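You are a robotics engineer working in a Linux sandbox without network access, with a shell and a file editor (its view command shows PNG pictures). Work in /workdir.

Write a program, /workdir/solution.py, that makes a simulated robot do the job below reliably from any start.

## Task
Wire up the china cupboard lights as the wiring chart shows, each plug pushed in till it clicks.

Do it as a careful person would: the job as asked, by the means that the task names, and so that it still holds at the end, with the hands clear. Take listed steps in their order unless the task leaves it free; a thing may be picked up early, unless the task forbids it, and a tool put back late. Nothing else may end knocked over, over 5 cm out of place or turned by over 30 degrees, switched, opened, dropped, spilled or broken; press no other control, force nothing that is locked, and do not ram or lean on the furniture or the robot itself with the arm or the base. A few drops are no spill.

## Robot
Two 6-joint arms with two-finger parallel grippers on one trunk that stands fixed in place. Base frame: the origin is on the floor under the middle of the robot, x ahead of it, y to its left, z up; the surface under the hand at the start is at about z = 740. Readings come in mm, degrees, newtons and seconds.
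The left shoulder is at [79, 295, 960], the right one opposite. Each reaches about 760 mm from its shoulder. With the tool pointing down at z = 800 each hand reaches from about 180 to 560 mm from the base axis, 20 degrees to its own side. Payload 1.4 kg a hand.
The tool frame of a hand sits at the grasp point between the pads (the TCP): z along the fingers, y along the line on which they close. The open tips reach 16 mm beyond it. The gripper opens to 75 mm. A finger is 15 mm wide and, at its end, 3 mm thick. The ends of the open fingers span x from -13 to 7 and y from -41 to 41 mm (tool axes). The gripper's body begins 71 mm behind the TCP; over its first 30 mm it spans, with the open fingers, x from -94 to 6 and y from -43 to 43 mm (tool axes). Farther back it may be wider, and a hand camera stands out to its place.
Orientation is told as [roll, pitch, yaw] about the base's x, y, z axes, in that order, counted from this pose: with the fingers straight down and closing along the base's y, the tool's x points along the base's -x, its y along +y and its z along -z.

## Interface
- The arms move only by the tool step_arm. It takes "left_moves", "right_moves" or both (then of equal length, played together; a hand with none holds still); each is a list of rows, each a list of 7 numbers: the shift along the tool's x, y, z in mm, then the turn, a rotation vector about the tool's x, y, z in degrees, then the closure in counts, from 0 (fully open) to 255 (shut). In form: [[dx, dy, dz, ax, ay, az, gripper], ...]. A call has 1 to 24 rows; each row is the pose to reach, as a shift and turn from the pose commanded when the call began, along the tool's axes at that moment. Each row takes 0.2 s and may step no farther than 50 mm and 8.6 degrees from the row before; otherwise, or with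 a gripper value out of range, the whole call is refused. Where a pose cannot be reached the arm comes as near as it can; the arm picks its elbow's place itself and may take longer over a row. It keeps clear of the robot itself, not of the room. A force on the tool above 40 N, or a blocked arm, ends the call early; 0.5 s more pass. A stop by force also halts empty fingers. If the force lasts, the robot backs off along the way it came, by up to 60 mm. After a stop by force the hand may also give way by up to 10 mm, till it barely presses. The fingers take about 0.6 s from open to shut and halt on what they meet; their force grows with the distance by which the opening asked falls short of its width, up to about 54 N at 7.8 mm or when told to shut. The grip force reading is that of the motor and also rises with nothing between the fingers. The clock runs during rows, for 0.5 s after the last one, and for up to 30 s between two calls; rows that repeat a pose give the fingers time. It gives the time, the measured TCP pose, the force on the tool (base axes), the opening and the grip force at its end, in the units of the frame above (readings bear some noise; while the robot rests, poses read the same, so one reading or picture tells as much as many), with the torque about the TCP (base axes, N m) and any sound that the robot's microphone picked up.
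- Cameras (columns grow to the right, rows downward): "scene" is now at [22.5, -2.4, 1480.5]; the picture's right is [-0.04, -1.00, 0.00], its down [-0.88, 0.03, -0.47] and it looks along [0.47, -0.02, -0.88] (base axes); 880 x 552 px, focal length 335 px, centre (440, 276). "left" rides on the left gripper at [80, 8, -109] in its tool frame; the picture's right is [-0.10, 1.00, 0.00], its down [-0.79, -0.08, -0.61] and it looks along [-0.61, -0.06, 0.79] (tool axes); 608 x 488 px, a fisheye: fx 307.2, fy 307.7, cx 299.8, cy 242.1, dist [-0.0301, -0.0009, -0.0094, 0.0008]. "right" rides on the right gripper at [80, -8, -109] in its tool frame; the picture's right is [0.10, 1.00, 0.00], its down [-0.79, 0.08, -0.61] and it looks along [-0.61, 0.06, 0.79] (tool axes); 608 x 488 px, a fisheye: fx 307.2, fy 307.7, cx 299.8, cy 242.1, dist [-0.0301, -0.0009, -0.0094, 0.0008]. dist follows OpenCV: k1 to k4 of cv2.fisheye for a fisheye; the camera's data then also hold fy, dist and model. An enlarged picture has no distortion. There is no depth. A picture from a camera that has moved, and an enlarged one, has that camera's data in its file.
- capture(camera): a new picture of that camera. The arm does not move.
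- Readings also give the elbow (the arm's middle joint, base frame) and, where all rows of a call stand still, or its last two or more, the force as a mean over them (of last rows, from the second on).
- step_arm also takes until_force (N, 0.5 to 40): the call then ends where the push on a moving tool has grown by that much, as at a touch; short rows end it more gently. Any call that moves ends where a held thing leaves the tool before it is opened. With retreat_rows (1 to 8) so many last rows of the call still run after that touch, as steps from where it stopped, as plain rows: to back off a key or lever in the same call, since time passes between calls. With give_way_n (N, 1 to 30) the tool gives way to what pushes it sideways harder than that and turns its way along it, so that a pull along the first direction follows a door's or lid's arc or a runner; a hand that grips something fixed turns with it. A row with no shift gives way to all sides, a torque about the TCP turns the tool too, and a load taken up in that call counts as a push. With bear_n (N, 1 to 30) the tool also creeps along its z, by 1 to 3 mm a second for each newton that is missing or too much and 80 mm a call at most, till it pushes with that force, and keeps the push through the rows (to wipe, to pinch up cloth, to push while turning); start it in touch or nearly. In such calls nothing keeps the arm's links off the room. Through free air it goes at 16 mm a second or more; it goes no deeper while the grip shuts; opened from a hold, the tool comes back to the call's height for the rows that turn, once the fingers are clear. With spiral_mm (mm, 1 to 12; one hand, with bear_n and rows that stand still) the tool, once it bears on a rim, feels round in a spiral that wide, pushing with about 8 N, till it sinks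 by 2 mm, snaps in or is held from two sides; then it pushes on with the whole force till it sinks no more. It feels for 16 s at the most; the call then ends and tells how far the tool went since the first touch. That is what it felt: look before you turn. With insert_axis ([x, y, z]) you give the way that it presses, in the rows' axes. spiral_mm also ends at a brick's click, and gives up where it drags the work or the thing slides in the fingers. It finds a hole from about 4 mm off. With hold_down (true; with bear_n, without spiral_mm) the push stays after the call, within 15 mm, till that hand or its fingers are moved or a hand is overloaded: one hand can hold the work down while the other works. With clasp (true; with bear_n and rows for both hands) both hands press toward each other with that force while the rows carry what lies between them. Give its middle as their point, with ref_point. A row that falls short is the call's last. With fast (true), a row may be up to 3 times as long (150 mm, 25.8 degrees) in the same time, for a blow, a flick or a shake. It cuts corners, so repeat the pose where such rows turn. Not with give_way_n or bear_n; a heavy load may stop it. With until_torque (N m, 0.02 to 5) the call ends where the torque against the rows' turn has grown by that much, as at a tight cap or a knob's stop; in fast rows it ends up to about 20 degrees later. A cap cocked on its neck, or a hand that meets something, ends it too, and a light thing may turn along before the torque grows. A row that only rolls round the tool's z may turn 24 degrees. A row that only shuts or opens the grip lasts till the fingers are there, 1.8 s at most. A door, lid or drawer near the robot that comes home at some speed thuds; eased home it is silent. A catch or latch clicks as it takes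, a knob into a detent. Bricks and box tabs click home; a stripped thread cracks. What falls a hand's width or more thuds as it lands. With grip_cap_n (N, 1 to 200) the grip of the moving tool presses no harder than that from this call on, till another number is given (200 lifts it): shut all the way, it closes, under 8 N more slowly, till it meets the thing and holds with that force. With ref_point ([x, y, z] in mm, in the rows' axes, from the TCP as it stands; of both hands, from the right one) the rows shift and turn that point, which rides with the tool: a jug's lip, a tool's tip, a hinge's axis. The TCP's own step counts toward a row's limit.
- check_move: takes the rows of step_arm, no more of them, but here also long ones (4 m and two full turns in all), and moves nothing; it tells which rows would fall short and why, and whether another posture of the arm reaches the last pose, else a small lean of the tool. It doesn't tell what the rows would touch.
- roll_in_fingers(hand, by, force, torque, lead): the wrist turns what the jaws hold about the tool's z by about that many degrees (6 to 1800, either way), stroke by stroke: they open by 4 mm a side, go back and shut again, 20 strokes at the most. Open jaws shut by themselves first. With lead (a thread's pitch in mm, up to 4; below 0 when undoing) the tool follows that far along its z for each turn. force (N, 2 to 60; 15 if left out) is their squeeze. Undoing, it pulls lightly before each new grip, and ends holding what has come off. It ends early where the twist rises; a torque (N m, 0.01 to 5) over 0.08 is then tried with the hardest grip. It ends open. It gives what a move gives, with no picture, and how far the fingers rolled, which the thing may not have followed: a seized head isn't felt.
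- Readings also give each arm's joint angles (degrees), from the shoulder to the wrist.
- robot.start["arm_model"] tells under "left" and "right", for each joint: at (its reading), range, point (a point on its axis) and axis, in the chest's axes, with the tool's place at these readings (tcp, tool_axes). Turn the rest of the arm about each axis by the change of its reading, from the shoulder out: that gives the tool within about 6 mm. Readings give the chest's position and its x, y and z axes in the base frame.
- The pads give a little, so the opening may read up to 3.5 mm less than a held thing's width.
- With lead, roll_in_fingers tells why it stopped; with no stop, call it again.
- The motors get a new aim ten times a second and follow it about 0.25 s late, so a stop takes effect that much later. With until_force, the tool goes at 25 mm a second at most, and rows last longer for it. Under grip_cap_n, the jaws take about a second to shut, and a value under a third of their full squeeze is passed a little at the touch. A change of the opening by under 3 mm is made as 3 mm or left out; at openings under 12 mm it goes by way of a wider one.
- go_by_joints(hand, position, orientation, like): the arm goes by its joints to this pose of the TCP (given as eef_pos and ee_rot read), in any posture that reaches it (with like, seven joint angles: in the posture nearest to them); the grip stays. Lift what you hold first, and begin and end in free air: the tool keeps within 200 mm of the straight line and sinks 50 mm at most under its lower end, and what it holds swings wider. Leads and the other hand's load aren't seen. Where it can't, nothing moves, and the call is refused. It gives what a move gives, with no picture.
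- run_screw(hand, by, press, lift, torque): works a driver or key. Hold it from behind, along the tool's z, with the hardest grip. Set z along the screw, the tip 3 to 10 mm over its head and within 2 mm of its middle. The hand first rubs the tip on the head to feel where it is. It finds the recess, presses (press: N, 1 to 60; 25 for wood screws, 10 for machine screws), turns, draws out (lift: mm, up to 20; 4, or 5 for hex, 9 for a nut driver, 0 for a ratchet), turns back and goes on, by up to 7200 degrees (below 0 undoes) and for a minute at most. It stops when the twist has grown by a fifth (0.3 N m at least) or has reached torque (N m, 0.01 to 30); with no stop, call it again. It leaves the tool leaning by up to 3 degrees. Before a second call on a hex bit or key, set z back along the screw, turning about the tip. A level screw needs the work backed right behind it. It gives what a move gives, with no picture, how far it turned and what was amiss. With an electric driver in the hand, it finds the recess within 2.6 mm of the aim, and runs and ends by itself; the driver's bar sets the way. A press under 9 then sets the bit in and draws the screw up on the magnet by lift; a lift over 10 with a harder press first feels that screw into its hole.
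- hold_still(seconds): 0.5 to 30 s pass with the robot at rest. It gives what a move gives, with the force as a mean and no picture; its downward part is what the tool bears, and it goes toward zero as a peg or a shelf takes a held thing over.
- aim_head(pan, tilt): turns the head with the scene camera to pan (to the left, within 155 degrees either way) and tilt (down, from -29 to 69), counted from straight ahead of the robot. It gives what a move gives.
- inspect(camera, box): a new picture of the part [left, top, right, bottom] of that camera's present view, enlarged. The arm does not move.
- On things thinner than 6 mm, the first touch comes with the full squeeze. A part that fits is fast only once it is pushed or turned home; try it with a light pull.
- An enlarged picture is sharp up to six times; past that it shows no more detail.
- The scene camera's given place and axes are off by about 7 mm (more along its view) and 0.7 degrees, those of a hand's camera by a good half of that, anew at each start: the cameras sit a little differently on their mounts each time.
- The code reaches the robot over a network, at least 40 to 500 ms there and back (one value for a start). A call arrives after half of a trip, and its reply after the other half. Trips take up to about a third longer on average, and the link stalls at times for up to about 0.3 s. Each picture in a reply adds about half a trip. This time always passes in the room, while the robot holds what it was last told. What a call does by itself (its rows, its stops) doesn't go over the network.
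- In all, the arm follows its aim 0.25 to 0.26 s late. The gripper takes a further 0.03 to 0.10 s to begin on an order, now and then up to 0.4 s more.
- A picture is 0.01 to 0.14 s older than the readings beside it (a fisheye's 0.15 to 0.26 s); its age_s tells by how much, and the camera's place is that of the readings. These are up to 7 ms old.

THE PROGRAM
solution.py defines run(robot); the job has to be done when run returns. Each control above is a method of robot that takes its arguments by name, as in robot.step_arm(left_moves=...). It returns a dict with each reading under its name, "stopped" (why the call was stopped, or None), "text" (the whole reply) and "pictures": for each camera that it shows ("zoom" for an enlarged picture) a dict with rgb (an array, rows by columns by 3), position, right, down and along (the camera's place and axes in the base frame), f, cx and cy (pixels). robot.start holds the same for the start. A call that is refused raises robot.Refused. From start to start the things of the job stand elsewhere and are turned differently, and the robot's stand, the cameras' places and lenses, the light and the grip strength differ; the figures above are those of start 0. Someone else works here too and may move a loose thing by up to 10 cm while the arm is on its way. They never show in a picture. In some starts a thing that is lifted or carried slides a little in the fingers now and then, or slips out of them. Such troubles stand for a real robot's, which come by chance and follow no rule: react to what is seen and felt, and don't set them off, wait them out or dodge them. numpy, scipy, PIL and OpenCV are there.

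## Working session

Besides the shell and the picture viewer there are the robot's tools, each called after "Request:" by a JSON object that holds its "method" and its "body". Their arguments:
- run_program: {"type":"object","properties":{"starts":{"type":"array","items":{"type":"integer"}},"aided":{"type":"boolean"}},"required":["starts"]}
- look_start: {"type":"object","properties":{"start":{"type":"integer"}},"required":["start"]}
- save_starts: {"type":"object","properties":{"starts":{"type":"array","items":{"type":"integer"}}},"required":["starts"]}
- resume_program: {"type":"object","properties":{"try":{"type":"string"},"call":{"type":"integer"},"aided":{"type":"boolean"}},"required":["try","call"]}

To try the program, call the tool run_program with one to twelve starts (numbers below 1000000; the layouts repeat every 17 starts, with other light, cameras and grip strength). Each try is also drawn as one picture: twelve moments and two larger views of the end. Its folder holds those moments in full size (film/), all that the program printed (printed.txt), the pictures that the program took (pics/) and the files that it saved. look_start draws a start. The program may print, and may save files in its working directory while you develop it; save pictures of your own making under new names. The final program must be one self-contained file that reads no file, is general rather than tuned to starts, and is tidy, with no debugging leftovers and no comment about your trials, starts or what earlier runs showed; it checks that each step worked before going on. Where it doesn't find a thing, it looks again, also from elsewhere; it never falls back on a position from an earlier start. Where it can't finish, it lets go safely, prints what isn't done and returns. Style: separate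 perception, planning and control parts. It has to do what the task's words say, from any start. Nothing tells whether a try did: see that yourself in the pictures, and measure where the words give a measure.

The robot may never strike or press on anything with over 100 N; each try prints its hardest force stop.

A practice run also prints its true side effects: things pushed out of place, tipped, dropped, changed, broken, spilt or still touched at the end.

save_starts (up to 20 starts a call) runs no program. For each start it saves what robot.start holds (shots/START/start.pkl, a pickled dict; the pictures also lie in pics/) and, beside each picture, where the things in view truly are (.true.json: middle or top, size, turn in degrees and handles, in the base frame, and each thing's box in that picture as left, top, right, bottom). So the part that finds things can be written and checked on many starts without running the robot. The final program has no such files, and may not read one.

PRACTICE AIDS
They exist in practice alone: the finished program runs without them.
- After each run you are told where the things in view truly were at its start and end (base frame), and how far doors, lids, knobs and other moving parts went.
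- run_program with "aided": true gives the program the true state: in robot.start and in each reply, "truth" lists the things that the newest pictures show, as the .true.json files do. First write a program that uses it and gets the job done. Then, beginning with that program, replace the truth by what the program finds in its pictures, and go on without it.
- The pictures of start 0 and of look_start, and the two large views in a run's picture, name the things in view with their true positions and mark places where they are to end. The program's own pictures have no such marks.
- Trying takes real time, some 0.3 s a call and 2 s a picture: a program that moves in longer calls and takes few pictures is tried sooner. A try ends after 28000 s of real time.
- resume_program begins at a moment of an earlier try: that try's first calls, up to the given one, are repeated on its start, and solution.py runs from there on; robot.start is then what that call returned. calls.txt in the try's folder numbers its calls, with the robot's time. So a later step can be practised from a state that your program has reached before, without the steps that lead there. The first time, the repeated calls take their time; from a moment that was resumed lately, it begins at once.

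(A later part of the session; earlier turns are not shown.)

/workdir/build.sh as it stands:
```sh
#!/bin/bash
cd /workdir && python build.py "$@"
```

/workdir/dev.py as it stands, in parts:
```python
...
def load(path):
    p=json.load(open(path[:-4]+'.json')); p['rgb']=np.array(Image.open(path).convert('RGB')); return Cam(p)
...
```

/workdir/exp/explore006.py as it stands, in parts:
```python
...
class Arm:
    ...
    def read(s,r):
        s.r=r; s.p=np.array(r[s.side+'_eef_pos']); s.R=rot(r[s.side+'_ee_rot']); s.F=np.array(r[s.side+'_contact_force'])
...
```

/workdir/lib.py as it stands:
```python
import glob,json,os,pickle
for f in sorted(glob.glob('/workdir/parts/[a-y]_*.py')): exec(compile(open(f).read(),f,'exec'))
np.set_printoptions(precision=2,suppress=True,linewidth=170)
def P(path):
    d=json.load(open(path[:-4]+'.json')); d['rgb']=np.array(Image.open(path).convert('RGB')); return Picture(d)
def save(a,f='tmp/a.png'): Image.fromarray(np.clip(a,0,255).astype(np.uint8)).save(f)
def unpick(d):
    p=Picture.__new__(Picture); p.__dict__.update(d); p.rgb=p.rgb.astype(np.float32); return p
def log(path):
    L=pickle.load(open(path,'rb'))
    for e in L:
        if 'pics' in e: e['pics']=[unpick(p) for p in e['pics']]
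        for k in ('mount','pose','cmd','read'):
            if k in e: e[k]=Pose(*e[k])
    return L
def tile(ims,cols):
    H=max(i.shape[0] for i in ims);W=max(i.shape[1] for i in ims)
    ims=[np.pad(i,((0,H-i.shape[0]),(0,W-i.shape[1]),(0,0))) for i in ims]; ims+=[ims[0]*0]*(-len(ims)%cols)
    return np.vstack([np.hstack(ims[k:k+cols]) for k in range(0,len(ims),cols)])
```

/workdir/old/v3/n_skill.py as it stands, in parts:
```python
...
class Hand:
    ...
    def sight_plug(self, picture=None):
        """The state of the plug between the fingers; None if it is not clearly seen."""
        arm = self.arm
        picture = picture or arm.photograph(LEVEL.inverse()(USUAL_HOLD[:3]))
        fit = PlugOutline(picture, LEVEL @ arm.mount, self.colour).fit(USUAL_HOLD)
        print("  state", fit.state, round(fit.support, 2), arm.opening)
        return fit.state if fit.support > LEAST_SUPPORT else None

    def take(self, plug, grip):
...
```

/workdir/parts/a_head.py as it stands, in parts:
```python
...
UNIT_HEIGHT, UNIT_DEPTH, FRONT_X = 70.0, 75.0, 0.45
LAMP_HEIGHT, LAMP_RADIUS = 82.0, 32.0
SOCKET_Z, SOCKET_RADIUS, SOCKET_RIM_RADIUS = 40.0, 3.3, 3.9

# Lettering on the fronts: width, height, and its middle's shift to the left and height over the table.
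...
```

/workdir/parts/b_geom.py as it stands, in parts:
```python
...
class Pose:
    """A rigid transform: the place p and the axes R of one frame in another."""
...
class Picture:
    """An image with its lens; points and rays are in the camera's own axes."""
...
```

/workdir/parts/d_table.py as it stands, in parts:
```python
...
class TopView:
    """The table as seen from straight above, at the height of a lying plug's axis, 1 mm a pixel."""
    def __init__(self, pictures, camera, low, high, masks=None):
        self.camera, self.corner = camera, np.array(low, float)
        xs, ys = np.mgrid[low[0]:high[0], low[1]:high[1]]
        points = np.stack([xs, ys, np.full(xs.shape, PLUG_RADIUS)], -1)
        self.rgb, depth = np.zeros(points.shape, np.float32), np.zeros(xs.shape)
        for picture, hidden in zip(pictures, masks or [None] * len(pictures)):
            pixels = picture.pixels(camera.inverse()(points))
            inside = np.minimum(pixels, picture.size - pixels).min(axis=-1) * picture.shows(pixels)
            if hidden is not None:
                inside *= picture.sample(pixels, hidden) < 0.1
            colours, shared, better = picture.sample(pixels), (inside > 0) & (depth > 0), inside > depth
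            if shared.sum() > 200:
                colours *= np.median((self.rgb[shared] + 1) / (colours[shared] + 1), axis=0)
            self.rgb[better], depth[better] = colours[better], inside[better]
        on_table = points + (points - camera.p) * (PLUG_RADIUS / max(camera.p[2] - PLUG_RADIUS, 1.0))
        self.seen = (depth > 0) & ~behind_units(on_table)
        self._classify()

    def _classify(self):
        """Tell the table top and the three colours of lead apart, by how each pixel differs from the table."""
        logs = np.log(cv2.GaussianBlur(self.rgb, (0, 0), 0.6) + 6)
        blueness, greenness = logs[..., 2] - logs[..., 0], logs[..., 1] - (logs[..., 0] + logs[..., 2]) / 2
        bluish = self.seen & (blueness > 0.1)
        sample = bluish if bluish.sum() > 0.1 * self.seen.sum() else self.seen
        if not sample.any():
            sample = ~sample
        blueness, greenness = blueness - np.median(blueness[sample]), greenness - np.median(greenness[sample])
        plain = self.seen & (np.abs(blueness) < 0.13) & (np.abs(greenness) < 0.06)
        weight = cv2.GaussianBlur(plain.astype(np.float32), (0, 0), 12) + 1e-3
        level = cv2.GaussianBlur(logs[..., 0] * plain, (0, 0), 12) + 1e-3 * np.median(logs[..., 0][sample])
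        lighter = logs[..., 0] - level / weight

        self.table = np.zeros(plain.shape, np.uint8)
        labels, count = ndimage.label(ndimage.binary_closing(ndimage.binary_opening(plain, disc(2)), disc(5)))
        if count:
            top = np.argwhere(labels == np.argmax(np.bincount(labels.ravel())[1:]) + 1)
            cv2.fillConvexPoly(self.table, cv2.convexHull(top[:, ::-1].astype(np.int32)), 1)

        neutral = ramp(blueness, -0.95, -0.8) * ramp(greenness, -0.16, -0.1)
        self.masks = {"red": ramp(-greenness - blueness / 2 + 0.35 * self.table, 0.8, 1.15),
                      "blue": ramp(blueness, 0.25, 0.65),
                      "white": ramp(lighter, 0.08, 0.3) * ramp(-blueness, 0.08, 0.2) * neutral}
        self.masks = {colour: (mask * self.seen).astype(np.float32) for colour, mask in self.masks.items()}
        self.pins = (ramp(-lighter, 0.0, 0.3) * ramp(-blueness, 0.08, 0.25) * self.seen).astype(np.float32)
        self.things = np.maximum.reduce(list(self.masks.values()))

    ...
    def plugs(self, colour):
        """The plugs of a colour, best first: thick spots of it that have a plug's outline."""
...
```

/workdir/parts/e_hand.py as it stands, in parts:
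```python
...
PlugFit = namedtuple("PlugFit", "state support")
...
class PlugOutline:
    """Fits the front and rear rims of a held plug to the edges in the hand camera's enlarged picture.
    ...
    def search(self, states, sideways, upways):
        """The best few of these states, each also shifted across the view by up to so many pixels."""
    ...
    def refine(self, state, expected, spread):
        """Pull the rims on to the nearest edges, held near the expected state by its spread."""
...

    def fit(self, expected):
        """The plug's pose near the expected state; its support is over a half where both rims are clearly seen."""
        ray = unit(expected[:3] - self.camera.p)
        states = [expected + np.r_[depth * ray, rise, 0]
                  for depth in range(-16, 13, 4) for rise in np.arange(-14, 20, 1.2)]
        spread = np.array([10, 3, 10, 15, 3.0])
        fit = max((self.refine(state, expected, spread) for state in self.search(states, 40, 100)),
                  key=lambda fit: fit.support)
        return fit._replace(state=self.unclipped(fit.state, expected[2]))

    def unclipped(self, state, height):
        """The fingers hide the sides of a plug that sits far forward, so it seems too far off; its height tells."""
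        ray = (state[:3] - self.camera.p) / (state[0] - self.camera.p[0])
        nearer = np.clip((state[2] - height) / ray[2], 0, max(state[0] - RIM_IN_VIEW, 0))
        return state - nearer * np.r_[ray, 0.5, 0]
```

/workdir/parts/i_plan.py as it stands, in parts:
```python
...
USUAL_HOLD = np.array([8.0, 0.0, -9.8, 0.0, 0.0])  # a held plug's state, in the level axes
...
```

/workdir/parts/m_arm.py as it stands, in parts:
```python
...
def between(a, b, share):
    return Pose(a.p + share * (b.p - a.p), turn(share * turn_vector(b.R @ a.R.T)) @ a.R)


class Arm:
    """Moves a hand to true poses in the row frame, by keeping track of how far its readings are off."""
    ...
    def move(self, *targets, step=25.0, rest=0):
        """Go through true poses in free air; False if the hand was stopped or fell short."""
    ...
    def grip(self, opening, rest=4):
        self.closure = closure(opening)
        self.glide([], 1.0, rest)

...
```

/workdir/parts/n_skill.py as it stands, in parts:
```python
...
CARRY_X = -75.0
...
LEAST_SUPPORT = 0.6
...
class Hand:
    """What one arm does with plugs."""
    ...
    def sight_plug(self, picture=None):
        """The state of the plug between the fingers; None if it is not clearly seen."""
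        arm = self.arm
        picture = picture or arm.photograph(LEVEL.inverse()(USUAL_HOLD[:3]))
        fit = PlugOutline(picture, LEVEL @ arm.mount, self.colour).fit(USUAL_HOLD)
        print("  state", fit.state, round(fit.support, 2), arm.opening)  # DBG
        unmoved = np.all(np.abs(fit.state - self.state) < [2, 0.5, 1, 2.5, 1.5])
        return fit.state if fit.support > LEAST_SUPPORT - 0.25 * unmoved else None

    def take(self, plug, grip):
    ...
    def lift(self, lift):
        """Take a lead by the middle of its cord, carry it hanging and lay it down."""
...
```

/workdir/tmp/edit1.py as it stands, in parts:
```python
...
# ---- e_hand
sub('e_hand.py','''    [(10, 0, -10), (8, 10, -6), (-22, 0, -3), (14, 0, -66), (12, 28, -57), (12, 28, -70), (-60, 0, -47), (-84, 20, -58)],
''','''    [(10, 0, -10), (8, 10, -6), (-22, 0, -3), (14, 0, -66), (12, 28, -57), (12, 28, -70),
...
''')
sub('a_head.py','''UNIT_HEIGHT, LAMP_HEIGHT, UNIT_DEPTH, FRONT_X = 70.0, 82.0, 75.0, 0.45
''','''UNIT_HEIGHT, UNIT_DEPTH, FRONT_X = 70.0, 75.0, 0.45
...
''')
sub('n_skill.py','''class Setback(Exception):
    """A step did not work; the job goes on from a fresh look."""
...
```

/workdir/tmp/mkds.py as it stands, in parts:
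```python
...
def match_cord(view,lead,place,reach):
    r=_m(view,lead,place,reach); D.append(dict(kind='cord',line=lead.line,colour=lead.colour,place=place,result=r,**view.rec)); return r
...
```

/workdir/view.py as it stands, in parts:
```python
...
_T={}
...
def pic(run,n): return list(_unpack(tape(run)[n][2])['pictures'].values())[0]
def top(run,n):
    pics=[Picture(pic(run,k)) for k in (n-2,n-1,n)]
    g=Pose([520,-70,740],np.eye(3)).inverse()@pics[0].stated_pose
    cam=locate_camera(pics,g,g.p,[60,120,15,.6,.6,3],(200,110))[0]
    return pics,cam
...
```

```bash
cd /workdir && cat /tmp/bash_jobs.1000/8f709c05e554/stdout | tail -13 && cat > tmp/ed.py <<'E'
def sub(f,a,b,n=1):
    p='/workdir/parts/'+f; s=open(p).read()
    assert s.count(a)>=1,(f,a)
    assert n==0 or s.count(a)==n,(f,a,s.count(a))
    open(p,'w').write(s.replace(a,b))
E
cat > tmp/e.py <<'E'
exec(open('/workdir/tmp/ed.py').read())
sub('d_table.py','''        self._classify()

    def _classify(self):
        """Tell the table top and the three colours of lead apart, by how each pixel differs from the table."""
''','''        before_row = self.seen & (xs > -WORK_DEPTH) & (ys > ROW_ENDS[0]) & (ys < ROW_ENDS[1])
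        self._classify(next(part for part in (before_row, self.seen, ~self.seen) if part.sum() > 500))

    def _classify(self, sample):
        """Tell the three colours of lead apart, by how each pixel differs from this sample of the table top."""
''')
sub('d_table.py','''        bluish = self.seen & (blueness > 0.1)
        sample = bluish if bluish.sum() > 0.1 * self.seen.sum() else self.seen
        if not sample.any():
            sample = ~sample
''','')
sub('a_head.py','''LAMP_HEIGHT, LAMP_RADIUS = 82.0, 32.0
''','''LAMP_HEIGHT, LAMP_RADIUS = 82.0, 32.0
ROW_ENDS, WORK_DEPTH = (-340.0, 485.0), 220.0  # the strip of table in front of the units
''')
sub('e_hand.py','''    def fit(self, expected):
        """The plug's pose near the expected state; its support is over a half where both rims are clearly seen."""
''','''    def fit(self, expected, last):
        """The plug's pose near the expected state; it has more support where it agrees with the last one seen."""
''')
sub('e_hand.py','''        fit = max((self.refine(state, expected, spread) for state in self.search(states, 40, 100)),
                  key=lambda fit: fit.support)
        return fit._replace(state=self.unclipped(fit.state, expected[2]))
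''','''        fits = []
        for start in self.search(states, 40, 100) + [last]:
            state, support = self.refine(start, expected, spread)
            state = self.unclipped(state, expected[2])
            fits.append(PlugFit(state, support + 0.25 * np.all(np.abs(state - last) < [2, 0.5, 1, 2.5, 1.5])))
        return max(fits, key=lambda fit: fit.support)
''')
sub('n_skill.py','''.fit(USUAL_HOLD)
''','''.fit(USUAL_HOLD, self.state)
''')
sub('n_skill.py','''        unmoved = np.all(np.abs(fit.state - self.state) < [2, 0.5, 1, 2.5, 1.5])
        return fit.state if fit.support > LEAST_SUPPORT - 0.25 * unmoved else None
''','''        return fit.state if fit.support > LEAST_SUPPORT else None
''')
E
python tmp/e.py && cat > tmp/evds.py <<'E'
exec(open('/workdir/view.py').read().split("if __name__")[0])
cv2.setNumThreads(1)
kinds=sys.argv[1].split(',')
def view(run,d):
    pics=[Picture(pic(run,k)) for k in range(d['n']-d['count']+1,d['n']+1)]
    masks=None if d['masks'] is None else [np.unpackbits(m)[:p.rgb[...,0].size].reshape(p.rgb.shape[:2]).astype(np.float32) for m,p in zip(d['masks'],pics)]
    return TopView(pics,Pose(*d['camera']),d['low'],d['high'],masks)
for f in sys.argv[2:]:
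    run=os.path.basename(f)[:-4]; _T.clear(); sc=[];ps=[];su=[]
    for d in pickle.load(open(f,'rb')):
        if d['kind'] not in kinds: continue
        if d['kind']=='cord':
            v=view(run,d); L=namedtuple('L','line colour')(d['line'],d['colour']); r=match_cord(v,L,d['place'],16)
            if r is None or d['result'] is None or np.abs(r-d['result']).max()>1: print(run,d['n'],'cord',d['result'],r)
        if d['kind']=='plug':
            v=view(run,d); P=[p for p in v.plugs(d['colour']) if np.linalg.norm(p.middle-d['result'][0])<8]
            if not P or np.linalg.norm(P[0].middle-d['result'][0])>0.6: print(run,d['n'],'plug',d['result'],P)
            if P: ps.append(P[0].score)
        if d['kind']=='held':
            fit=PlugOutline(Picture(pic(run,d['n'])),Pose(*d['camera']),d['colour']).fit(USUAL_HOLD,d['last']); su.append(fit.support)
            if d['result'] is None or (np.abs(fit.state-d['result'])>[1,.3,.5,1.5,1]).any(): print(run,d['n'],'held',d['first'],d['last'],d['result'],fit.state,round(fit.support,2))
    print(run,'plug score min',np.round(min(ps,default=0),2),'support min',np.round(min(su,default=0),2),flush=True)
E
time (ls tmp/ds/*.pkl | OMP_NUM_THREADS=1 OPENBLAS_NUM_THREADS=1 xargs -P 2 -n 9 python tmp/evds.py cord,plug,held)
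```

```text
028_start12 579 580 94
028_start13 501 502 87
029_start1707 837 838 136
028_start14 546 547 93
029_start1708 494 495 91
028_start6 541 542 94
029_start1709 565 566 93
029_start1700 518 519 85
029_start1711 520 521 88
029_start1701 551 552 90
029_start1715 483 484 84
029_start1702 609 610 98
029_start1716 515 516 89
028_start1 454 plug (array([-80.9, -89.8,   6.5]), -30.0) [Plug(colour='white', middle=array([-82.1, -89.2,   6.5]), yaw=-30.0, score=0.9231210350990295, socket=None)]
028_start1 plug score min 0.87 support min 0.71
029_start1703 plug score min 0.94 support min 0.7
028_start10 plug score min 0.92 support min 0.73
029_start1704 plug score min 0.92 support min 0.8
028_start12 plug score min 0.91 support min 0.89
029_start1705 113 plug (array([-102.4,  102.6,    6.5]), -6.0) [Plug(colour='white', middle=array([-101.1,  102.2,    6.5]), yaw=-8.0, score=0.9140531420707703, socket=None)]
029_start1705 341 held False [ 9.6  0.1 -9.8  0.7 -0.5] [ 1.2  0.  -6.4 -4.4 -0.3] [ 9.8  0.1 -9.8  0.5 -0.4] 0.84
029_start1705 plug score min 0.91 support min 0.82
028_start13 plug score min 0.92 support min 0.8
029_start1707 50 cord None [2. 2. 0.]
029_start1707 59 cord None [1. 3. 0.]
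029_start1707 68 cord None [1. 2. 0.]
029_start1707 205 cord None [1. 3. 0.]
029_start1707 214 cord None [1. 2. 0.]
029_start1707 223 cord None [ 2. -3.  0.]
029_start1707 253 cord None [ 1. -4.  0.]
029_start1707 283 cord None [1. 3. 0.]
029_start1707 292 cord None [1. 3. 0.]
029_start1707 301 cord None [ 0. -3.  0.]
029_start1707 310 cord None [1. 3. 0.]
029_start1707 319 cord None [1. 3. 0.]
029_start1707 328 cord None [1. 3. 0.]
029_start1707 358 cord None [1. 2. 0.]
029_start1707 367 cord None [1. 2. 0.]
029_start1707 plug score min 0.93 support min 0.81
028_start14 plug score min 0.92 support min 0.7
029_start1708 plug score min 0.92 support min 0.88
028_start6 plug score min 0.92 support min 0.85
029_start1709 399 held False [ 9.   0.1 -9.8  0.5 -0.1] [-1.6 -0.  -5.4 -5.4 -0. ] [ 9.2  0.1 -9.8  0.4 -0.1] 0.86
029_start1709 plug score min 0.92 support min 0.75
029_start1700 plug score min 0.89 support min 0.87
029_start1711 plug score min 0.93 support min 0.91
029_start1701 plug score min 0.92 support min 0.8
Still running in the background as job /tmp/bash_jobs.1000/e733d49c0679 (pid 7538).
```

```bash
cd /workdir && sleep 60; tail -5 /tmp/bash_jobs.1000/e733d49c0679/stdout; cat > exp/fault.py <<'E'
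# ---- practice only: open the fingers now and then in mid-air, to exercise the recovery
import random as _rd
_F=dict(plug=3,cord=2,rng=None)
def _chance(hand,kind,p):
    if _F['rng'] is None: _F['rng']=_rd.Random(int(1000*hand.arm.mount.p.sum()))
    if _F[kind] and _F['rng'].random()<p:
        _F[kind]-=1; return True
_travel=Hand.travel
def _t(self,target,step):
    if self.colour and _chance(self,'plug',0.3):
        arm=self.arm; share=_F['rng'].uniform(0.1,1.0)
        ends=[Pose([min(p.p[0],CARRY_X),p.p[1],max(p.p[2],85)],p.R) for p in (arm.pose,target)]
        if share>0.75: _travel(self,target,step)
        else: arm.move(ends[0],between(*ends,share/0.75),step=step)
        print('FAULT plug',round(share,2)); arm.grip(22); arm.grip(0)
    _travel(self,target,step)
Hand.travel=_t
_lift=Hand.lift
def _l(self,lift):
    arm=self.arm
    if _chance(self,'cord',0.3):
        stage=_F['rng'].choice([0,1,1,2]); path=(lift.rising[1:],lift.crossing,lift.laying)[stage]
        def mv(*t,**k):
            if t[-1] is path[-1]:
                Arm.move(arm,*t[:_F['rng'].choice([1,2])],**k); print('FAULT cord',stage); arm.grip(20); arm.grip(0)
            return Arm.move(arm,*t,**k)
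        arm.move=mv
    try: _lift(self,lift)
    finally: arm.__dict__.pop('move',None)
Hand.lift=_l
E
./build.sh rec exp/fault.py
```

```text
029_start1711 plug score min 0.93 support min 0.91
029_start1701 plug score min 0.92 support min 0.8
029_start1715 plug score min 0.91 support min 0.69
029_start1702 plug score min 0.93 support min 0.74
029_start1716 plug score min 0.92 support min 0.75
1989 lines
```

Request:
{"method": "run_program", "body": {"starts": [2000,2001,2002,2003,2004,2005,2006,2007]}}

```text
start 2000: the program ran to its end; ended at 902 s after 583 calls; force stops 0; side effects: none; picture: runs/030_start2000/film.png
truly, at the start (base frame, mm): red lead middle [322.0, 86.0, 742.0]; red plug middle [408.0, 84.0, 746.0], turned -108.0 degrees; red plug middle [393.0, 37.0, 746.0], turned -108.0 degrees; blue lead middle [392.0, -164.0, 742.0]; blue plug middle [475.0, -185.0, 746.0], turned -121.0 degrees; blue plug middle [450.0, -228.0, 746.0], turned -121.0 degrees; white lead middle [297.0, 253.0, 742.0]; white plug middle [383.0, 250.0, 746.0], turned -109.0 degrees; white plug middle [367.0, 203.0, 746.0], turned -109.0 degrees; white lead middle [386.0, -43.0, 743.0]; white plug middle [471.0, -20.0, 746.0], turned -94.0 degrees; white plug middle [468.0, -69.0, 746.0], turned -94.0 degrees; white lead middle [338.0, -462.0, 742.0]; white plug middle [414.0, -422.0, 746.0], turned -79.0 degrees; white plug middle [424.0, -471.0, 746.0], turned -79.0 degrees
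truly, at the end (base frame, mm): red lead middle [437.0, 215.0, 760.0]; red plug middle [521.0, 260.0, 780.0], turned -90.0 degrees; red plug middle [521.0, 170.0, 780.0], turned -90.0 degrees; blue lead middle [438.0, 21.0, 758.0]; blue plug middle [521.0, 120.0, 780.0], turned -89.0 degrees; blue plug middle [521.0, -80.0, 780.0], turned -90.0 degrees; white lead middle [436.0, -50.0, 760.0]; white plug middle [521.0, -120.0, 780.0], turned 90.0 degrees; white plug middle [521.0, 20.0, 780.0], turned 91.0 degrees; white lead middle [437.0, -240.0, 757.0]; white plug middle [521.0, -160.0, 780.0], turned -89.0 degrees; white plug middle [521.0, -310.0, 781.0], turned -90.0 degrees; white lead middle [419.0, -387.0, 751.0]; white plug middle [491.0, -299.0, 747.0], turned -67.0 degrees; white plug middle [521.0, -440.0, 779.0], turned -90.0 degrees
Not done: no plug has clicked into splitter C

start 2001: the program ran to its end; ended at 1111 s after 664 calls; force stops 0; side effects: none; picture: runs/030_start2001/film.png
truly, at the start (base frame, mm): red lead middle [407.0, 206.0, 745.0]; red plug middle [488.0, 176.0, 746.0], turned -129.0 degrees; red plug middle [456.0, 137.0, 746.0], turned -129.0 degrees; blue lead middle [404.0, -241.0, 744.0]; blue plug middle [493.0, -242.0, 747.0], turned -111.0 degrees; blue plug middle [469.0, -287.0, 746.0], turned -103.0 degrees; white lead middle [355.0, 344.0, 742.0]; white plug middle [438.0, 319.0, 746.0], turned -124.0 degrees; white plug middle [410.0, 278.0, 746.0], turned -124.0 degrees; white lead middle [398.0, -163.0, 744.0]; white plug middle [444.0, -106.0, 746.0], turned -62.0 degrees; white plug middle [491.0, -132.0, 746.0], turned -57.0 degrees; white lead middle [345.0, -325.0, 743.0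]; white plug middle [432.0, -347.0, 746.0], turned -120.0 degrees; white plug middle [400.0, -390.0, 746.0], turned -122.0 degrees
truly, at the end (base frame, mm): red lead middle [437.0, 263.0, 763.0]; red plug middle [521.0, 310.0, 780.0], turned -89.0 degrees; red plug middle [521.0, 220.0, 780.0], turned -90.0 degrees; blue lead middle [439.0, 71.0, 757.0]; blue plug middle [521.0, 170.0, 780.0], turned -89.0 degrees; blue plug middle [521.0, -30.0, 779.0], turned -90.0 degrees; white lead middle [438.0, 0.0, 758.0]; white plug middle [521.0, -70.0, 780.0], turned 89.0 degrees; white plug middle [521.0, 70.0, 780.0], turned 91.0 degrees; white lead middle [436.0, -186.0, 759.0]; white plug middle [521.0, -110.0, 780.0], turned -89.0 degrees; white plug middle [521.0, -260.0, 780.0], turned -90.0 degrees; white lead middle [443.0, -270.0, 763.0]; white plug middle [521.0, -150.0, 780.0], turned -90.0 degrees; white plug middle [520.0, -390.0, 781.0], turned -91.0 degrees
All ten plugs have clicked in.

start 2002: the program ran to its end; ended at 1233 s after 677 calls; force stops 0; side effects: none; picture: runs/030_start2002/film.png
truly, at the start (base frame, mm): red lead middle [328.0, 117.0, 742.0]; red plug middle [410.0, 87.0, 746.0], turned -124.0 degrees; red plug middle [385.0, 66.0, 746.0], turned -117.0 degrees; blue lead middle [324.0, -277.0, 744.0]; blue plug middle [384.0, -215.0, 746.0], turned -60.0 degrees; blue plug middle [409.0, -257.0, 747.0], turned -62.0 degrees; white lead middle [283.0, 244.0, 742.0]; white plug middle [387.0, 260.0, 746.0], turned -94.0 degrees; white plug middle [342.0, 209.0, 746.0], turned -95.0 degrees; white lead middle [321.0, -90.0, 742.0]; white plug middle [406.0, -105.0, 746.0], turned -117.0 degrees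; white plug middle [384.0, -150.0, 746.0], turned -117.0 degrees; white lead middle [348.0, -323.0, 742.0]; white plug middle [434.0, -333.0, 746.0], turned -113.0 degrees; white plug middle [414.0, -379.0, 746.0], turned -113.0 degrees
truly, at the end (base frame, mm): red lead middle [387.0, 215.0, 760.0]; red plug middle [471.0, 260.0, 780.0], turned -90.0 degrees; red plug middle [471.0, 170.0, 779.0], turned -90.0 degrees; blue lead middle [390.0, 20.0, 763.0]; blue plug middle [470.0, -80.0, 781.0], turned 89.0 degrees; blue plug middle [471.0, 120.0, 780.0], turned 91.0 degrees; white lead middle [387.0, -50.0, 759.0]; white plug middle [471.0, -120.0, 779.0], turned 90.0 degrees; white plug middle [471.0, 20.0, 780.0], turned 90.0 degrees; white lead middle [394.0, -320.0, 763.0]; white plug middle [471.0, -440.0, 779.0], turned 89.0 degrees; white plug middle [471.0, -200.0, 780.0], turned 90.0 degrees; white lead middle [386.0, -234.0, 760.0]; white plug middle [471.0, -160.0, 780.0], turned -90.0 degrees; white plug middle [471.0, -310.0, 780.0], turned -90.0 degrees
All ten plugs have clicked in.

start 2003: the program ran to its end; ended at 1157 s after 633 calls; force stops 1, the hardest at 43 N; side effects: none; picture: runs/030_start2003/film.png
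truly, at the start (base frame, mm): red lead middle [355.0, 28.0, 742.0]; red plug middle [435.0, 60.0, 746.0], turned -85.0 degrees; red plug middle [439.0, 10.0, 746.0], turned -85.0 degrees; blue lead middle [377.0, -246.0, 742.0]; blue plug middle [461.0, -264.0, 746.0], turned -120.0 degrees; blue plug middle [437.0, -308.0, 746.0], turned -117.0 degrees; white lead middle [377.0, 260.0, 742.0]; white plug middle [461.0, 242.0, 746.0], turned -119.0 degrees; white plug middle [437.0, 198.0, 746.0], turned -119.0 degrees; white lead middle [377.0, -200.0, 744.0]; white plug middle [466.0, -167.0, 746.0], turned -85.0 degrees; white plug middle [452.0, -218.0, 747.0], turned -82.0 degrees; white lead middle [331.0, -484.0, 742.0]; white plug middle [416.0, -473.0, 746.0], turned -99.0 degrees; white plug middle [408.0, -522.0, 746.0], turned -99.0 degrees
truly, at the end (base frame, mm): red lead middle [437.0, 166.0, 762.0]; red plug middle [521.0, 210.0, 780.0], turned -90.0 degrees; red plug middle [521.0, 120.0, 780.0], turned -90.0 degrees; blue lead middle [437.0, -29.0, 759.0]; blue plug middle [521.0, 70.0, 780.0], turned -89.0 degrees; blue plug middle [521.0, -130.0, 780.0], turned -90.0 degrees; white lead middle [439.0, -122.0, 758.0]; white plug middle [521.0, -170.0, 780.0], turned 90.0 degrees; white plug middle [520.0, -30.0, 779.0], turned 91.0 degrees; white lead middle [436.0, -285.0, 759.0]; white plug middle [520.0, -210.0, 779.0], turned -89.0 degrees; white plug middle [521.0, -360.0, 780.0], turned -90.0 degrees; white lead middle [443.0, -370.0, 761.0]; white plug middle [521.0, -250.0, 780.0], turned -90.0 degrees; white plug middle [521.0, -490.0, 780.0], turned -90.0 degrees
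All ten plugs have clicked in.

start 2004: the program ran to its end; ended at 912 s after 570 calls; force stops 0; side effects: none; picture: runs/030_start2004/film.png
truly, at the start (base frame, mm): red lead middle [297.0, 4.0, 742.0]; red plug middle [383.0, -1.0, 746.0], turned -110.0 degrees; red plug middle [366.0, -48.0, 746.0], turned -110.0 degrees; blue lead middle [338.0, -329.0, 744.0]; blue plug middle [441.0, -345.0, 746.0], turned -110.0 degrees; blue plug middle [389.0, -378.0, 746.0], turned -110.0 degrees; white lead middle [331.0, 232.0, 742.0]; white plug middle [415.0, 248.0, 746.0], turned -96.0 degrees; white plug middle [410.0, 198.0, 746.0], turned -96.0 degrees; white lead middle [336.0, -230.0, 742.0]; white plug middle [406.0, -179.0, 746.0], turned -71.0 degrees; white plug middle [422.0, -226.0, 746.0], turned -71.0 degrees; white lead middle [350.0, -559.0, 742.0]; white plug middle [431.0, -530.0, 746.0], turned -87.0 degrees; white plug middle [433.0, -580.0, 746.0], turned -87.0 degrees
truly, at the end (base frame, mm): red lead middle [387.0, 166.0, 760.0]; red plug middle [471.0, 210.0, 780.0], turned -90.0 degrees; red plug middle [471.0, 120.0, 780.0], turned -90.0 degrees; blue lead middle [389.0, -29.0, 760.0]; blue plug middle [471.0, 70.0, 780.0], turned -89.0 degrees; blue plug middle [471.0, -130.0, 780.0], turned -90.0 degrees; white lead middle [387.0, -100.0, 756.0]; white plug middle [471.0, -30.0, 779.0], turned -89.0 degrees; white plug middle [471.0, -170.0, 780.0], turned -90.0 degrees; white lead middle [387.0, -284.0, 757.0]; white plug middle [471.0, -210.0, 780.0], turned -89.0 degrees; white plug middle [471.0, -360.0, 780.0], turned -90.0 degrees; white lead middle [394.0, -369.0, 759.0]; white plug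 middle [471.0, -250.0, 780.0], turned -90.0 degrees; white plug middle [471.0, -489.0, 779.0], turned -92.0 degrees
All ten plugs have clicked in.

start 2005: the program ran to its end; ended at 1291 s after 654 calls; force stops 0; side effects: none; picture: runs/030_start2005/film.png
truly, at the start (base frame, mm): red lead middle [346.0, 107.0, 742.0]; red plug middle [402.0, 172.0, 746.0], turned -57.0 degrees; red plug middle [429.0, 132.0, 746.0], turned -59.0 degrees; blue lead middle [287.0, -165.0, 742.0]; blue plug middle [373.0, -174.0, 746.0], turned -113.0 degrees; blue plug middle [354.0, -220.0, 746.0], turned -113.0 degrees; white lead middle [349.0, 328.0, 742.0]; white plug middle [421.0, 377.0, 746.0], turned -73.0 degrees; white plug middle [435.0, 329.0, 746.0], turned -73.0 degrees; white lead middle [320.0, -6.0, 744.0]; white plug middle [410.0, 9.0, 746.0], turned -94.0 degrees; white plug middle [397.0, -52.0, 746.0], turned -106.0 degrees; white lead middle [310.0, -327.0, 742.0]; white plug middle [395.0, -339.0, 746.0], turned -115.0 degrees; white plug middle [374.0, -384.0, 746.0], turned -115.0 degrees
truly, at the end (base frame, mm): red lead middle [387.0, 266.0, 760.0]; red plug middle [471.0, 310.0, 780.0], turned -90.0 degrees; red plug middle [471.0, 220.0, 779.0], turned -90.0 degrees; blue lead middle [388.0, 71.0, 758.0]; blue plug middle [471.0, 170.0, 780.0], turned -90.0 degrees; blue plug middle [471.0, -30.0, 779.0], turned -91.0 degrees; white lead middle [387.0, 0.0, 756.0]; white plug middle [471.0, 70.0, 780.0], turned -90.0 degrees; white plug middle [471.0, -70.0, 780.0], turned -90.0 degrees; white lead middle [387.0, -184.0, 757.0]; white plug middle [471.0, -110.0, 780.0], turned -89.0 degrees; white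 plug middle [471.0, -260.0, 780.0], turned -90.0 degrees; white lead middle [395.0, -269.0, 758.0]; white plug middle [471.0, -150.0, 780.0], turned -90.0 degrees; white plug middle [471.0, -390.0, 780.0], turned -91.0 degrees
All ten plugs have clicked in.

start 2006: the program ran to its end; ended at 914 s after 628 calls; force stops 0; side effects: none; picture: runs/030_start2006/film.png
truly, at the start (base frame, mm): red lead middle [344.0, 139.0, 742.0]; red plug middle [421.0, 177.0, 746.0], turned -80.0 degrees; red plug middle [429.0, 128.0, 746.0], turned -81.0 degrees; blue lead middle [336.0, -81.0, 743.0]; blue plug middle [426.0, -100.0, 746.0], turned -116.0 degrees; blue plug middle [392.0, -137.0, 746.0], turned -116.0 degrees; white lead middle [304.0, 330.0, 742.0]; white plug middle [368.0, 388.0, 746.0], turned -65.0 degrees; white plug middle [390.0, 343.0, 746.0], turned -65.0 degrees; white lead middle [343.0, -4.0, 745.0]; white plug middle [424.0, 23.0, 746.0], turned -88.0 degrees; white plug middle [428.0, -29.0, 746.0], turned -91.0 degrees; white lead middle [279.0, -296.0, 742.0]; white plug middle [365.0, -291.0, 746.0], turned -103.0 degrees; white plug middle [354.0, -339.0, 746.0], turned -103.0 degrees
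truly, at the end (base frame, mm): red lead middle [387.0, 365.0, 766.0]; red plug middle [471.0, 320.0, 780.0], turned 90.0 degrees; red plug middle [471.0, 410.0, 780.0], turned 90.0 degrees; blue lead middle [386.0, 172.0, 757.0]; blue plug middle [470.0, 270.0, 779.0], turned -89.0 degrees; blue plug middle [470.0, 70.0, 779.0], turned -91.0 degrees; white lead middle [389.0, 98.0, 758.0]; white plug middle [471.0, 170.0, 780.0], turned -89.0 degrees; white plug middle [471.0, 30.0, 780.0], turned -91.0 degrees; white lead middle [387.0, -81.0, 757.0]; white plug middle [471.0, -10.0, 780.0], turned -89.0 degrees; white plug middle [471.0, -160.0, 780.0], turned -90.0 degrees; white lead middle [395.0, -170.0, 758.0]; white plug middle [471.0, -50.0, 780.0], turned -90.0 degrees; white plug middle [471.0, -289.0, 780.0], turned -91.0 degrees
All ten plugs have clicked in.

start 2007: the program ran to its end; ended at 1061 s after 627 calls; force stops 0; side effects: cl lead a on the floor; cl lead b on the floor; picture: runs/030_start2007/film.png
truly, at the start (base frame, mm): red lead middle [387.0, 178.0, 744.0]; red plug middle [456.0, 230.0, 746.0], turned -71.0 degrees; red plug middle [472.0, 182.0, 746.0], turned -70.0 degrees; blue lead middle [411.0, -96.0, 742.0]; blue plug middle [496.0, -107.0, 746.0], turned -114.0 degrees; blue plug middle [476.0, -153.0, 746.0], turned -114.0 degrees; white lead middle [377.0, 384.0, 742.0]; white plug middle [435.0, 447.0, 746.0], turned -60.0 degrees; white plug middle [460.0, 404.0, 746.0], turned -60.0 degrees; white lead middle [390.0, 80.0, 743.0]; white plug middle [475.0, 106.0, 747.0], turned -88.0 degrees; white plug middle [472.0, 56.0, 746.0], turned -89.0 degrees; white lead middle [362.0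, -310.0, 742.0]; white plug middle [447.0, -292.0, 746.0], turned -95.0 degrees; white plug middle [442.0, -342.0, 746.0], turned -95.0 degrees
truly, at the end (base frame, mm): red lead middle [437.0, 365.0, 765.0]; red plug middle [521.0, 320.0, 780.0], turned 90.0 degrees; red plug middle [521.0, 410.0, 780.0], turned 90.0 degrees; blue lead middle [437.0, 172.0, 756.0]; blue plug middle [521.0, 270.0, 780.0], turned -89.0 degrees; blue plug middle [521.0, 70.0, 780.0], turned -90.0 degrees; white lead middle [436.0, -84.0, 761.0]; white plug middle [521.0, -10.0, 780.0], turned -90.0 degrees; white plug middle [521.0, -160.0, 780.0], turned -89.0 degrees; white lead middle [439.0, 98.0, 757.0]; white plug middle [521.0, 170.0, 780.0], turned -89.0 degrees; white plug middle [520.0, 30.0, 779.0], turned -90.0 degrees; white lead middle [228.0, -620.0, 7.0]; white plug middle [247.0, -528.0, 8.0], turned 170.0 degrees
Not done: no plug has clicked into splitter C, light C C
```

```bash
cd /workdir && for d in runs/030_start*; do echo "== $d lifts $(grep -c LIFT $d/log.txt) moves $(grep -c MOVE $d/log.txt)"; grep -E -A3 'FAULT|STOP|LAG|come out' $d/log.txt | grep -E 'FAULT|Setback|STOP|LAG|come out' | cut -c1-120 | tr '\n' ';'; echo; grep -E 'MOVE.*array' $d/log.txt | cut -c1-150; grep Setback $d/log.txt | grep -v slipped; done; tail -22 runs/030_start2000/log.txt | cut -c1-200
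```

```text
== runs/030_start2000 lifts 7 moves 12
38 FAULT cord 1;41 Setback: the cord has slipped out;162 FAULT plug 0.5;166 Setback: the plug has slipped out;338 FAULT plug 0.68;342 Setback: the plug has slipped out;551 FAULT plug 0.74;555 Setback: the plug has slipped out;568   LAG [ 132.1 -190.8   27.     2.    12.8    0.4] [-2.2 -1.  -0.8];571   LAG [143.  215.9  36.8  -0.5  12.   -0.2] [-1.9 -0.9 -2. ];
== runs/030_start2001 lifts 10 moves 12
60 FAULT cord 2;83 FAULT cord 1;86 Setback: the cord has slipped out;208 FAULT plug 0.83;212 Setback: the plug has slipped out;335 FAULT plug 0.98;339 Setback: the plug has slipped out;
== runs/030_start2002 lifts 10 moves 13
38 FAULT cord 1;41 Setback: the cord has slipped out;100 FAULT cord 0;104 Setback: the cord has slipped out;279 FAULT plug 0.87;283 Setback: the plug has slipped out;338 FAULT plug 0.92;342 Setback: the plug has slipped out;523 FAULT plug 0.71;527 Setback: the plug has slipped out;
== runs/030_start2003 lifts 10 moves 13
124 FAULT cord 2;189 FAULT cord 1;192 Setback: the cord has slipped out;345 FAULT plug 0.26;349 Setback: the plug has slipped out;364   LAG [ -4.7 -59.7  10.1  -9.9   1.8  -6.4] [ 13.1  17.6 -17.2];365   STOP stopped in row 4 (right hand): the force on the tool passed its limit at 43 N (the readings are from after th;365 Setback: the hand did not get there;366   LAG [-13.7  -8.8  -0.8  -2.4   2.6   0.8] [ 5.7  2.2 -8.8];367   LAG [ -9.2  -1.9 -24.6  -1.3   3.2   0.8] [4.1 2.7 0.8];369   LAG [25.5 26.7 22.5  6.8 -6.6  0. ] [-0.5 -0.7 -0.1];389 FAULT plug 0.52;393 Setback: the plug has slipped out;
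365 Setback: the hand did not get there
== runs/030_start2004 lifts 7 moves 13
36 FAULT cord 0;39 Setback: the cord has slipped out;240 FAULT plug 0.9;244 Setback: the plug has slipped out;287 FAULT plug 0.48;291 Setback: the plug has slipped out;340 FAULT plug 0.9;344 Setback: the plug has slipped out;364 FAULT cord 2;
== runs/030_start2005 lifts 9 moves 13
41 FAULT cord 2;44 Setback: the cord has slipped out;61 FAULT cord 0;64 Setback: the cord has slipped out;206 FAULT plug 0.82;210 Setback: the plug has slipped out;383 FAULT plug 0.91;387 Setback: the plug has slipped out;422 FAULT plug 0.6;426 Setback: the plug has slipped out;
== runs/030_start2006 lifts 8 moves 13
38 FAULT cord 1;41 Setback: the cord has slipped out;60 FAULT cord 1;63 Setback: the cord has slipped out;236 FAULT plug 0.66;240 Setback: the plug has slipped out;403 FAULT plug 0.29;407 Setback: the plug has slipped out;567 FAULT plug 0.37;571 Setback: the plug has slipped out;
== runs/030_start2007 lifts 12 moves 10
40 FAULT cord 2;43 Setback: the cord has slipped out;129 FAULT cord 2;132 Setback: the cord has slipped out;582 FAULT plug 0.44;586 Setback: the plug has slipped out;612   LAG [ 126.1 -189.    30.5    2.    11.8    1.3] [-1.9  0.2 -1.4];615   LAG [163.7 216.4  48.7   1.7  13.5  -1.3] [-2.6  1.4 -2. ];
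599 Setback: the fingers closed to 24.3 mm, which is not one plug
523   tip [-4.8 -0.7  2.3] [-0.2 -0.1] [-0.   0.5  0.8  0.7]
523   miss [-0.4  0.7]
527   state [ 6.5 -0.  -9.7  3.5  0.2] 0.86 11.3
527   tip [0.9 0.  0.3] [-0.3  4. ] [-1.5 -1.4 -1.7  0.6]
536   PUSH right most 22 force 19 True 9:9/1.7 11:9/2.3 13:13/2.5 15:15/2.8 17:16/3.3 19:21/3.9 21:22/5.7 home 6.9
543 SURVEY w11[lC -88,-243,14] 
543 MOVE right white [ -88.2 -243.1] (-36.0, 0) ('splitter', 'C') None
546   see [1.7 0.7] 0.93 [ 0.1 -0.   0.5  0.9]
546   opening (30, np.float32(0.0))
548   down [-0.3  0.   0.2] [-1.2 -0.7  3.8]
550   state [ 6.9  0.  -9.9 -0.1  0.3] 1.12 11.9
551 FAULT plug 0.74
555 Setback: the plug has slipped out
562 SURVEY w11[lC -41,-160,26] 
567 SURVEY w10[lC -41,-160,26] 
568   LAG [ 132.1 -190.8   27.     2.    12.8    0.4] [-2.2 -1.  -0.8]
570 SURVEY r51[sOUT dIN] b105[dOUT sIN] w482[lA sA]c w1929[sB lB] [('light A', 'A'), ('splitter', 'B'), ('light B', 'B'), ('light C', 'C')]
571   LAG [143.  215.9  36.8  -0.5  12.   -0.2] [-1.9 -0.9 -2. ]
573 SURVEY r370[sOUT dIN] b82[dOUT sIN] w93[lA sA]c w57[sB lB] w56[lC -41,-158,24] [('supply', 'OUT')]
578 SURVEY w11[lC -41,-159,26] 
583 SURVEY w10[lC -41,-160,26] 
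583 Not done: no plug has clicked into splitter C
```

```bash
cd /workdir && grep -E '^(3[4-7][0-9]) ' runs/030_start2003/log.txt | cut -c1-250; grep -E '^(5[7-9][0-9]|6[0-9][0-9]) ' runs/030_start2007/log.txt | cut -c1-200; python view.py cols=2 w=680 030_2000:s562 030_2003:s356,s376 030_2007:s593,s606 030_2007:596
```

```text
340   see [ 2.1 -0.5] 0.94 [ 1.  -1.8 -1.   0.4]
340   opening (30, np.float32(0.0))
342   down [0.4 1.1 0.6] [-0.2 -1.1  1.3]
344   state [ 7.9  0.2 -9.8 -1.6 -0.2] 1.15 11.8
345 FAULT plug 0.26
349 Setback: the plug has slipped out
356 SURVEY r6[-83,369,-8 -96,417,2] b10[dOUT -70,157,-48] w51[lA sA]c w31[-85,-114,-2 -89,-81,-4] w23[-92,-299,-6 -87,-247,0] 
356 MOVE right blue [-70.9 157. ] (-36.0, 0) ('splitter', 'IN') None
359   see [ 0.6 -2.3] 0.88 [-1.  -2.5 -0.5  0.5]
359   opening (30, np.float32(0.72248083))
361   down [ 1.8  2.5 -0.2] [-0.1 -0.8  2.8]
363   state [ 12.5  -0.1  -9.8 -13.    0.5] 0.45 11.8
364   LAG [ -4.7 -59.7  10.1  -9.9   1.8  -6.4] [ 13.1  17.6 -17.2]
365   STOP stopped in row 4 (right hand): the force on the tool passed its limit at 43 N (the readings are from after the stop); the commanded pose is now the measured one
365 Setback: the hand did not get there
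366   LAG [-13.7  -8.8  -0.8  -2.4   2.6   0.8] [ 5.7  2.2 -8.8]
367   LAG [ -9.2  -1.9 -24.6  -1.3   3.2   0.8] [4.1 2.7 0.8]
369   LAG [25.5 26.7 22.5  6.8 -6.6  0. ] [-0.5 -0.7 -0.1]
374 SURVEY r6[-83,369,-8 -96,417,2] b10[dOUT -103,89,-82] w45[lA sA]c w31[-85,-114,-2 -89,-81,-4] w22[-92,-299,-6 -87,-247,0] 
374 MOVE left blue [-103.1   89.9] (-36.0, 0) ('splitter', 'IN') None
377   see [-1.  -1.1] 0.86 [ 0.2  0.2 -1.   1.4]
377   opening (21, np.float32(0.14009129))
574 SURVEY w7[-89,-280,-4 -97,-255,0] 
574 MOVE right white [ -89.6 -280.7] (-36.0, 0) ('light C', 'C') None
577   see [0.8 0.5] 0.93 [0.4 0.3 1.5 1. ]
577   opening (25, np.float32(0.0))
579   down [-0.1  0.4  0.4] [1.  0.1 0.8]
581   state [ 8.3  0.1 -9.8 -0.  -0.2] 1.1 11.2
582 FAULT plug 0.44
586 Setback: the plug has slipped out
593 SURVEY w7[-88,-272,10 -97,-255,0] 
593 MOVE right white [ -88.2 -272.9] (-36.0, 12) ('light C', 'C') None
596   see [1.1 0.8] 0.95 [-0.   1.   0.9  1. ]
596   opening (35, 1.0)
598   down [-1.5  3.8  0.3] [-2.4  0.7  4.7]
599 Setback: the fingers closed to 24.3 mm, which is not one plug
606 SURVEY 
611 SURVEY 
612   LAG [ 126.1 -189.    30.5    2.    11.8    1.3] [-1.9  0.2 -1.4]
614 SURVEY r46[sOUT dIN] b102[dOUT sIN] w1058[lA sB] w125[sA lB] [('splitter', 'B'), ('light B', 'B')]
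615   LAG [163.7 216.4  48.7   1.7  13.5  -1.3] [-2.6  1.4 -2. ]
617 SURVEY r942[sOUT dIN] b196[dOUT sIN] w144[lA sB] w101[sA lB] [('supply', 'OUT'), ('dimmer', 'IN')]
622 SURVEY 
627 SURVEY 
627 Not done: no plug has clicked into splitter C, light C CTraceback (most recent call last):
  File "/workdir/view.py", line 22, in <module>
    pics,cam=top(run,int(n[1:])); xs,ys=np.mgrid[60:-290:-0.75,550:-470:-0.75]; pts=np.stack([xs,ys,0*xs+6],-1); im=np.zeros(pts.shape,np.float32)
             ~~~^^^^^^^^^^^^^^^^
  File "/workdir/view.py", line 11, in top
    pics=[Picture(pic(run,k)) for k in (n-2,n-1,n)]
                  ~~~^^^^^^^
  File "/workdir/view.py", line 9, in pic
    def pic(run,n): return list(_unpack(tape(run)[n][2])['pictures'].values())[0]
                           ~~~~~~~~~~~~~~~~~~~~~~~~~~~~~~~~~~~~~~~~~~~~~~~~~~~^^^
IndexError: list index out of range
```

```bash
cd /workdir && python view.py cols=2 w=680 030_2000:s562 030_2003:s356,s374 030_2007:s593,s606 030_2003:363
```

```text
(no output)
```

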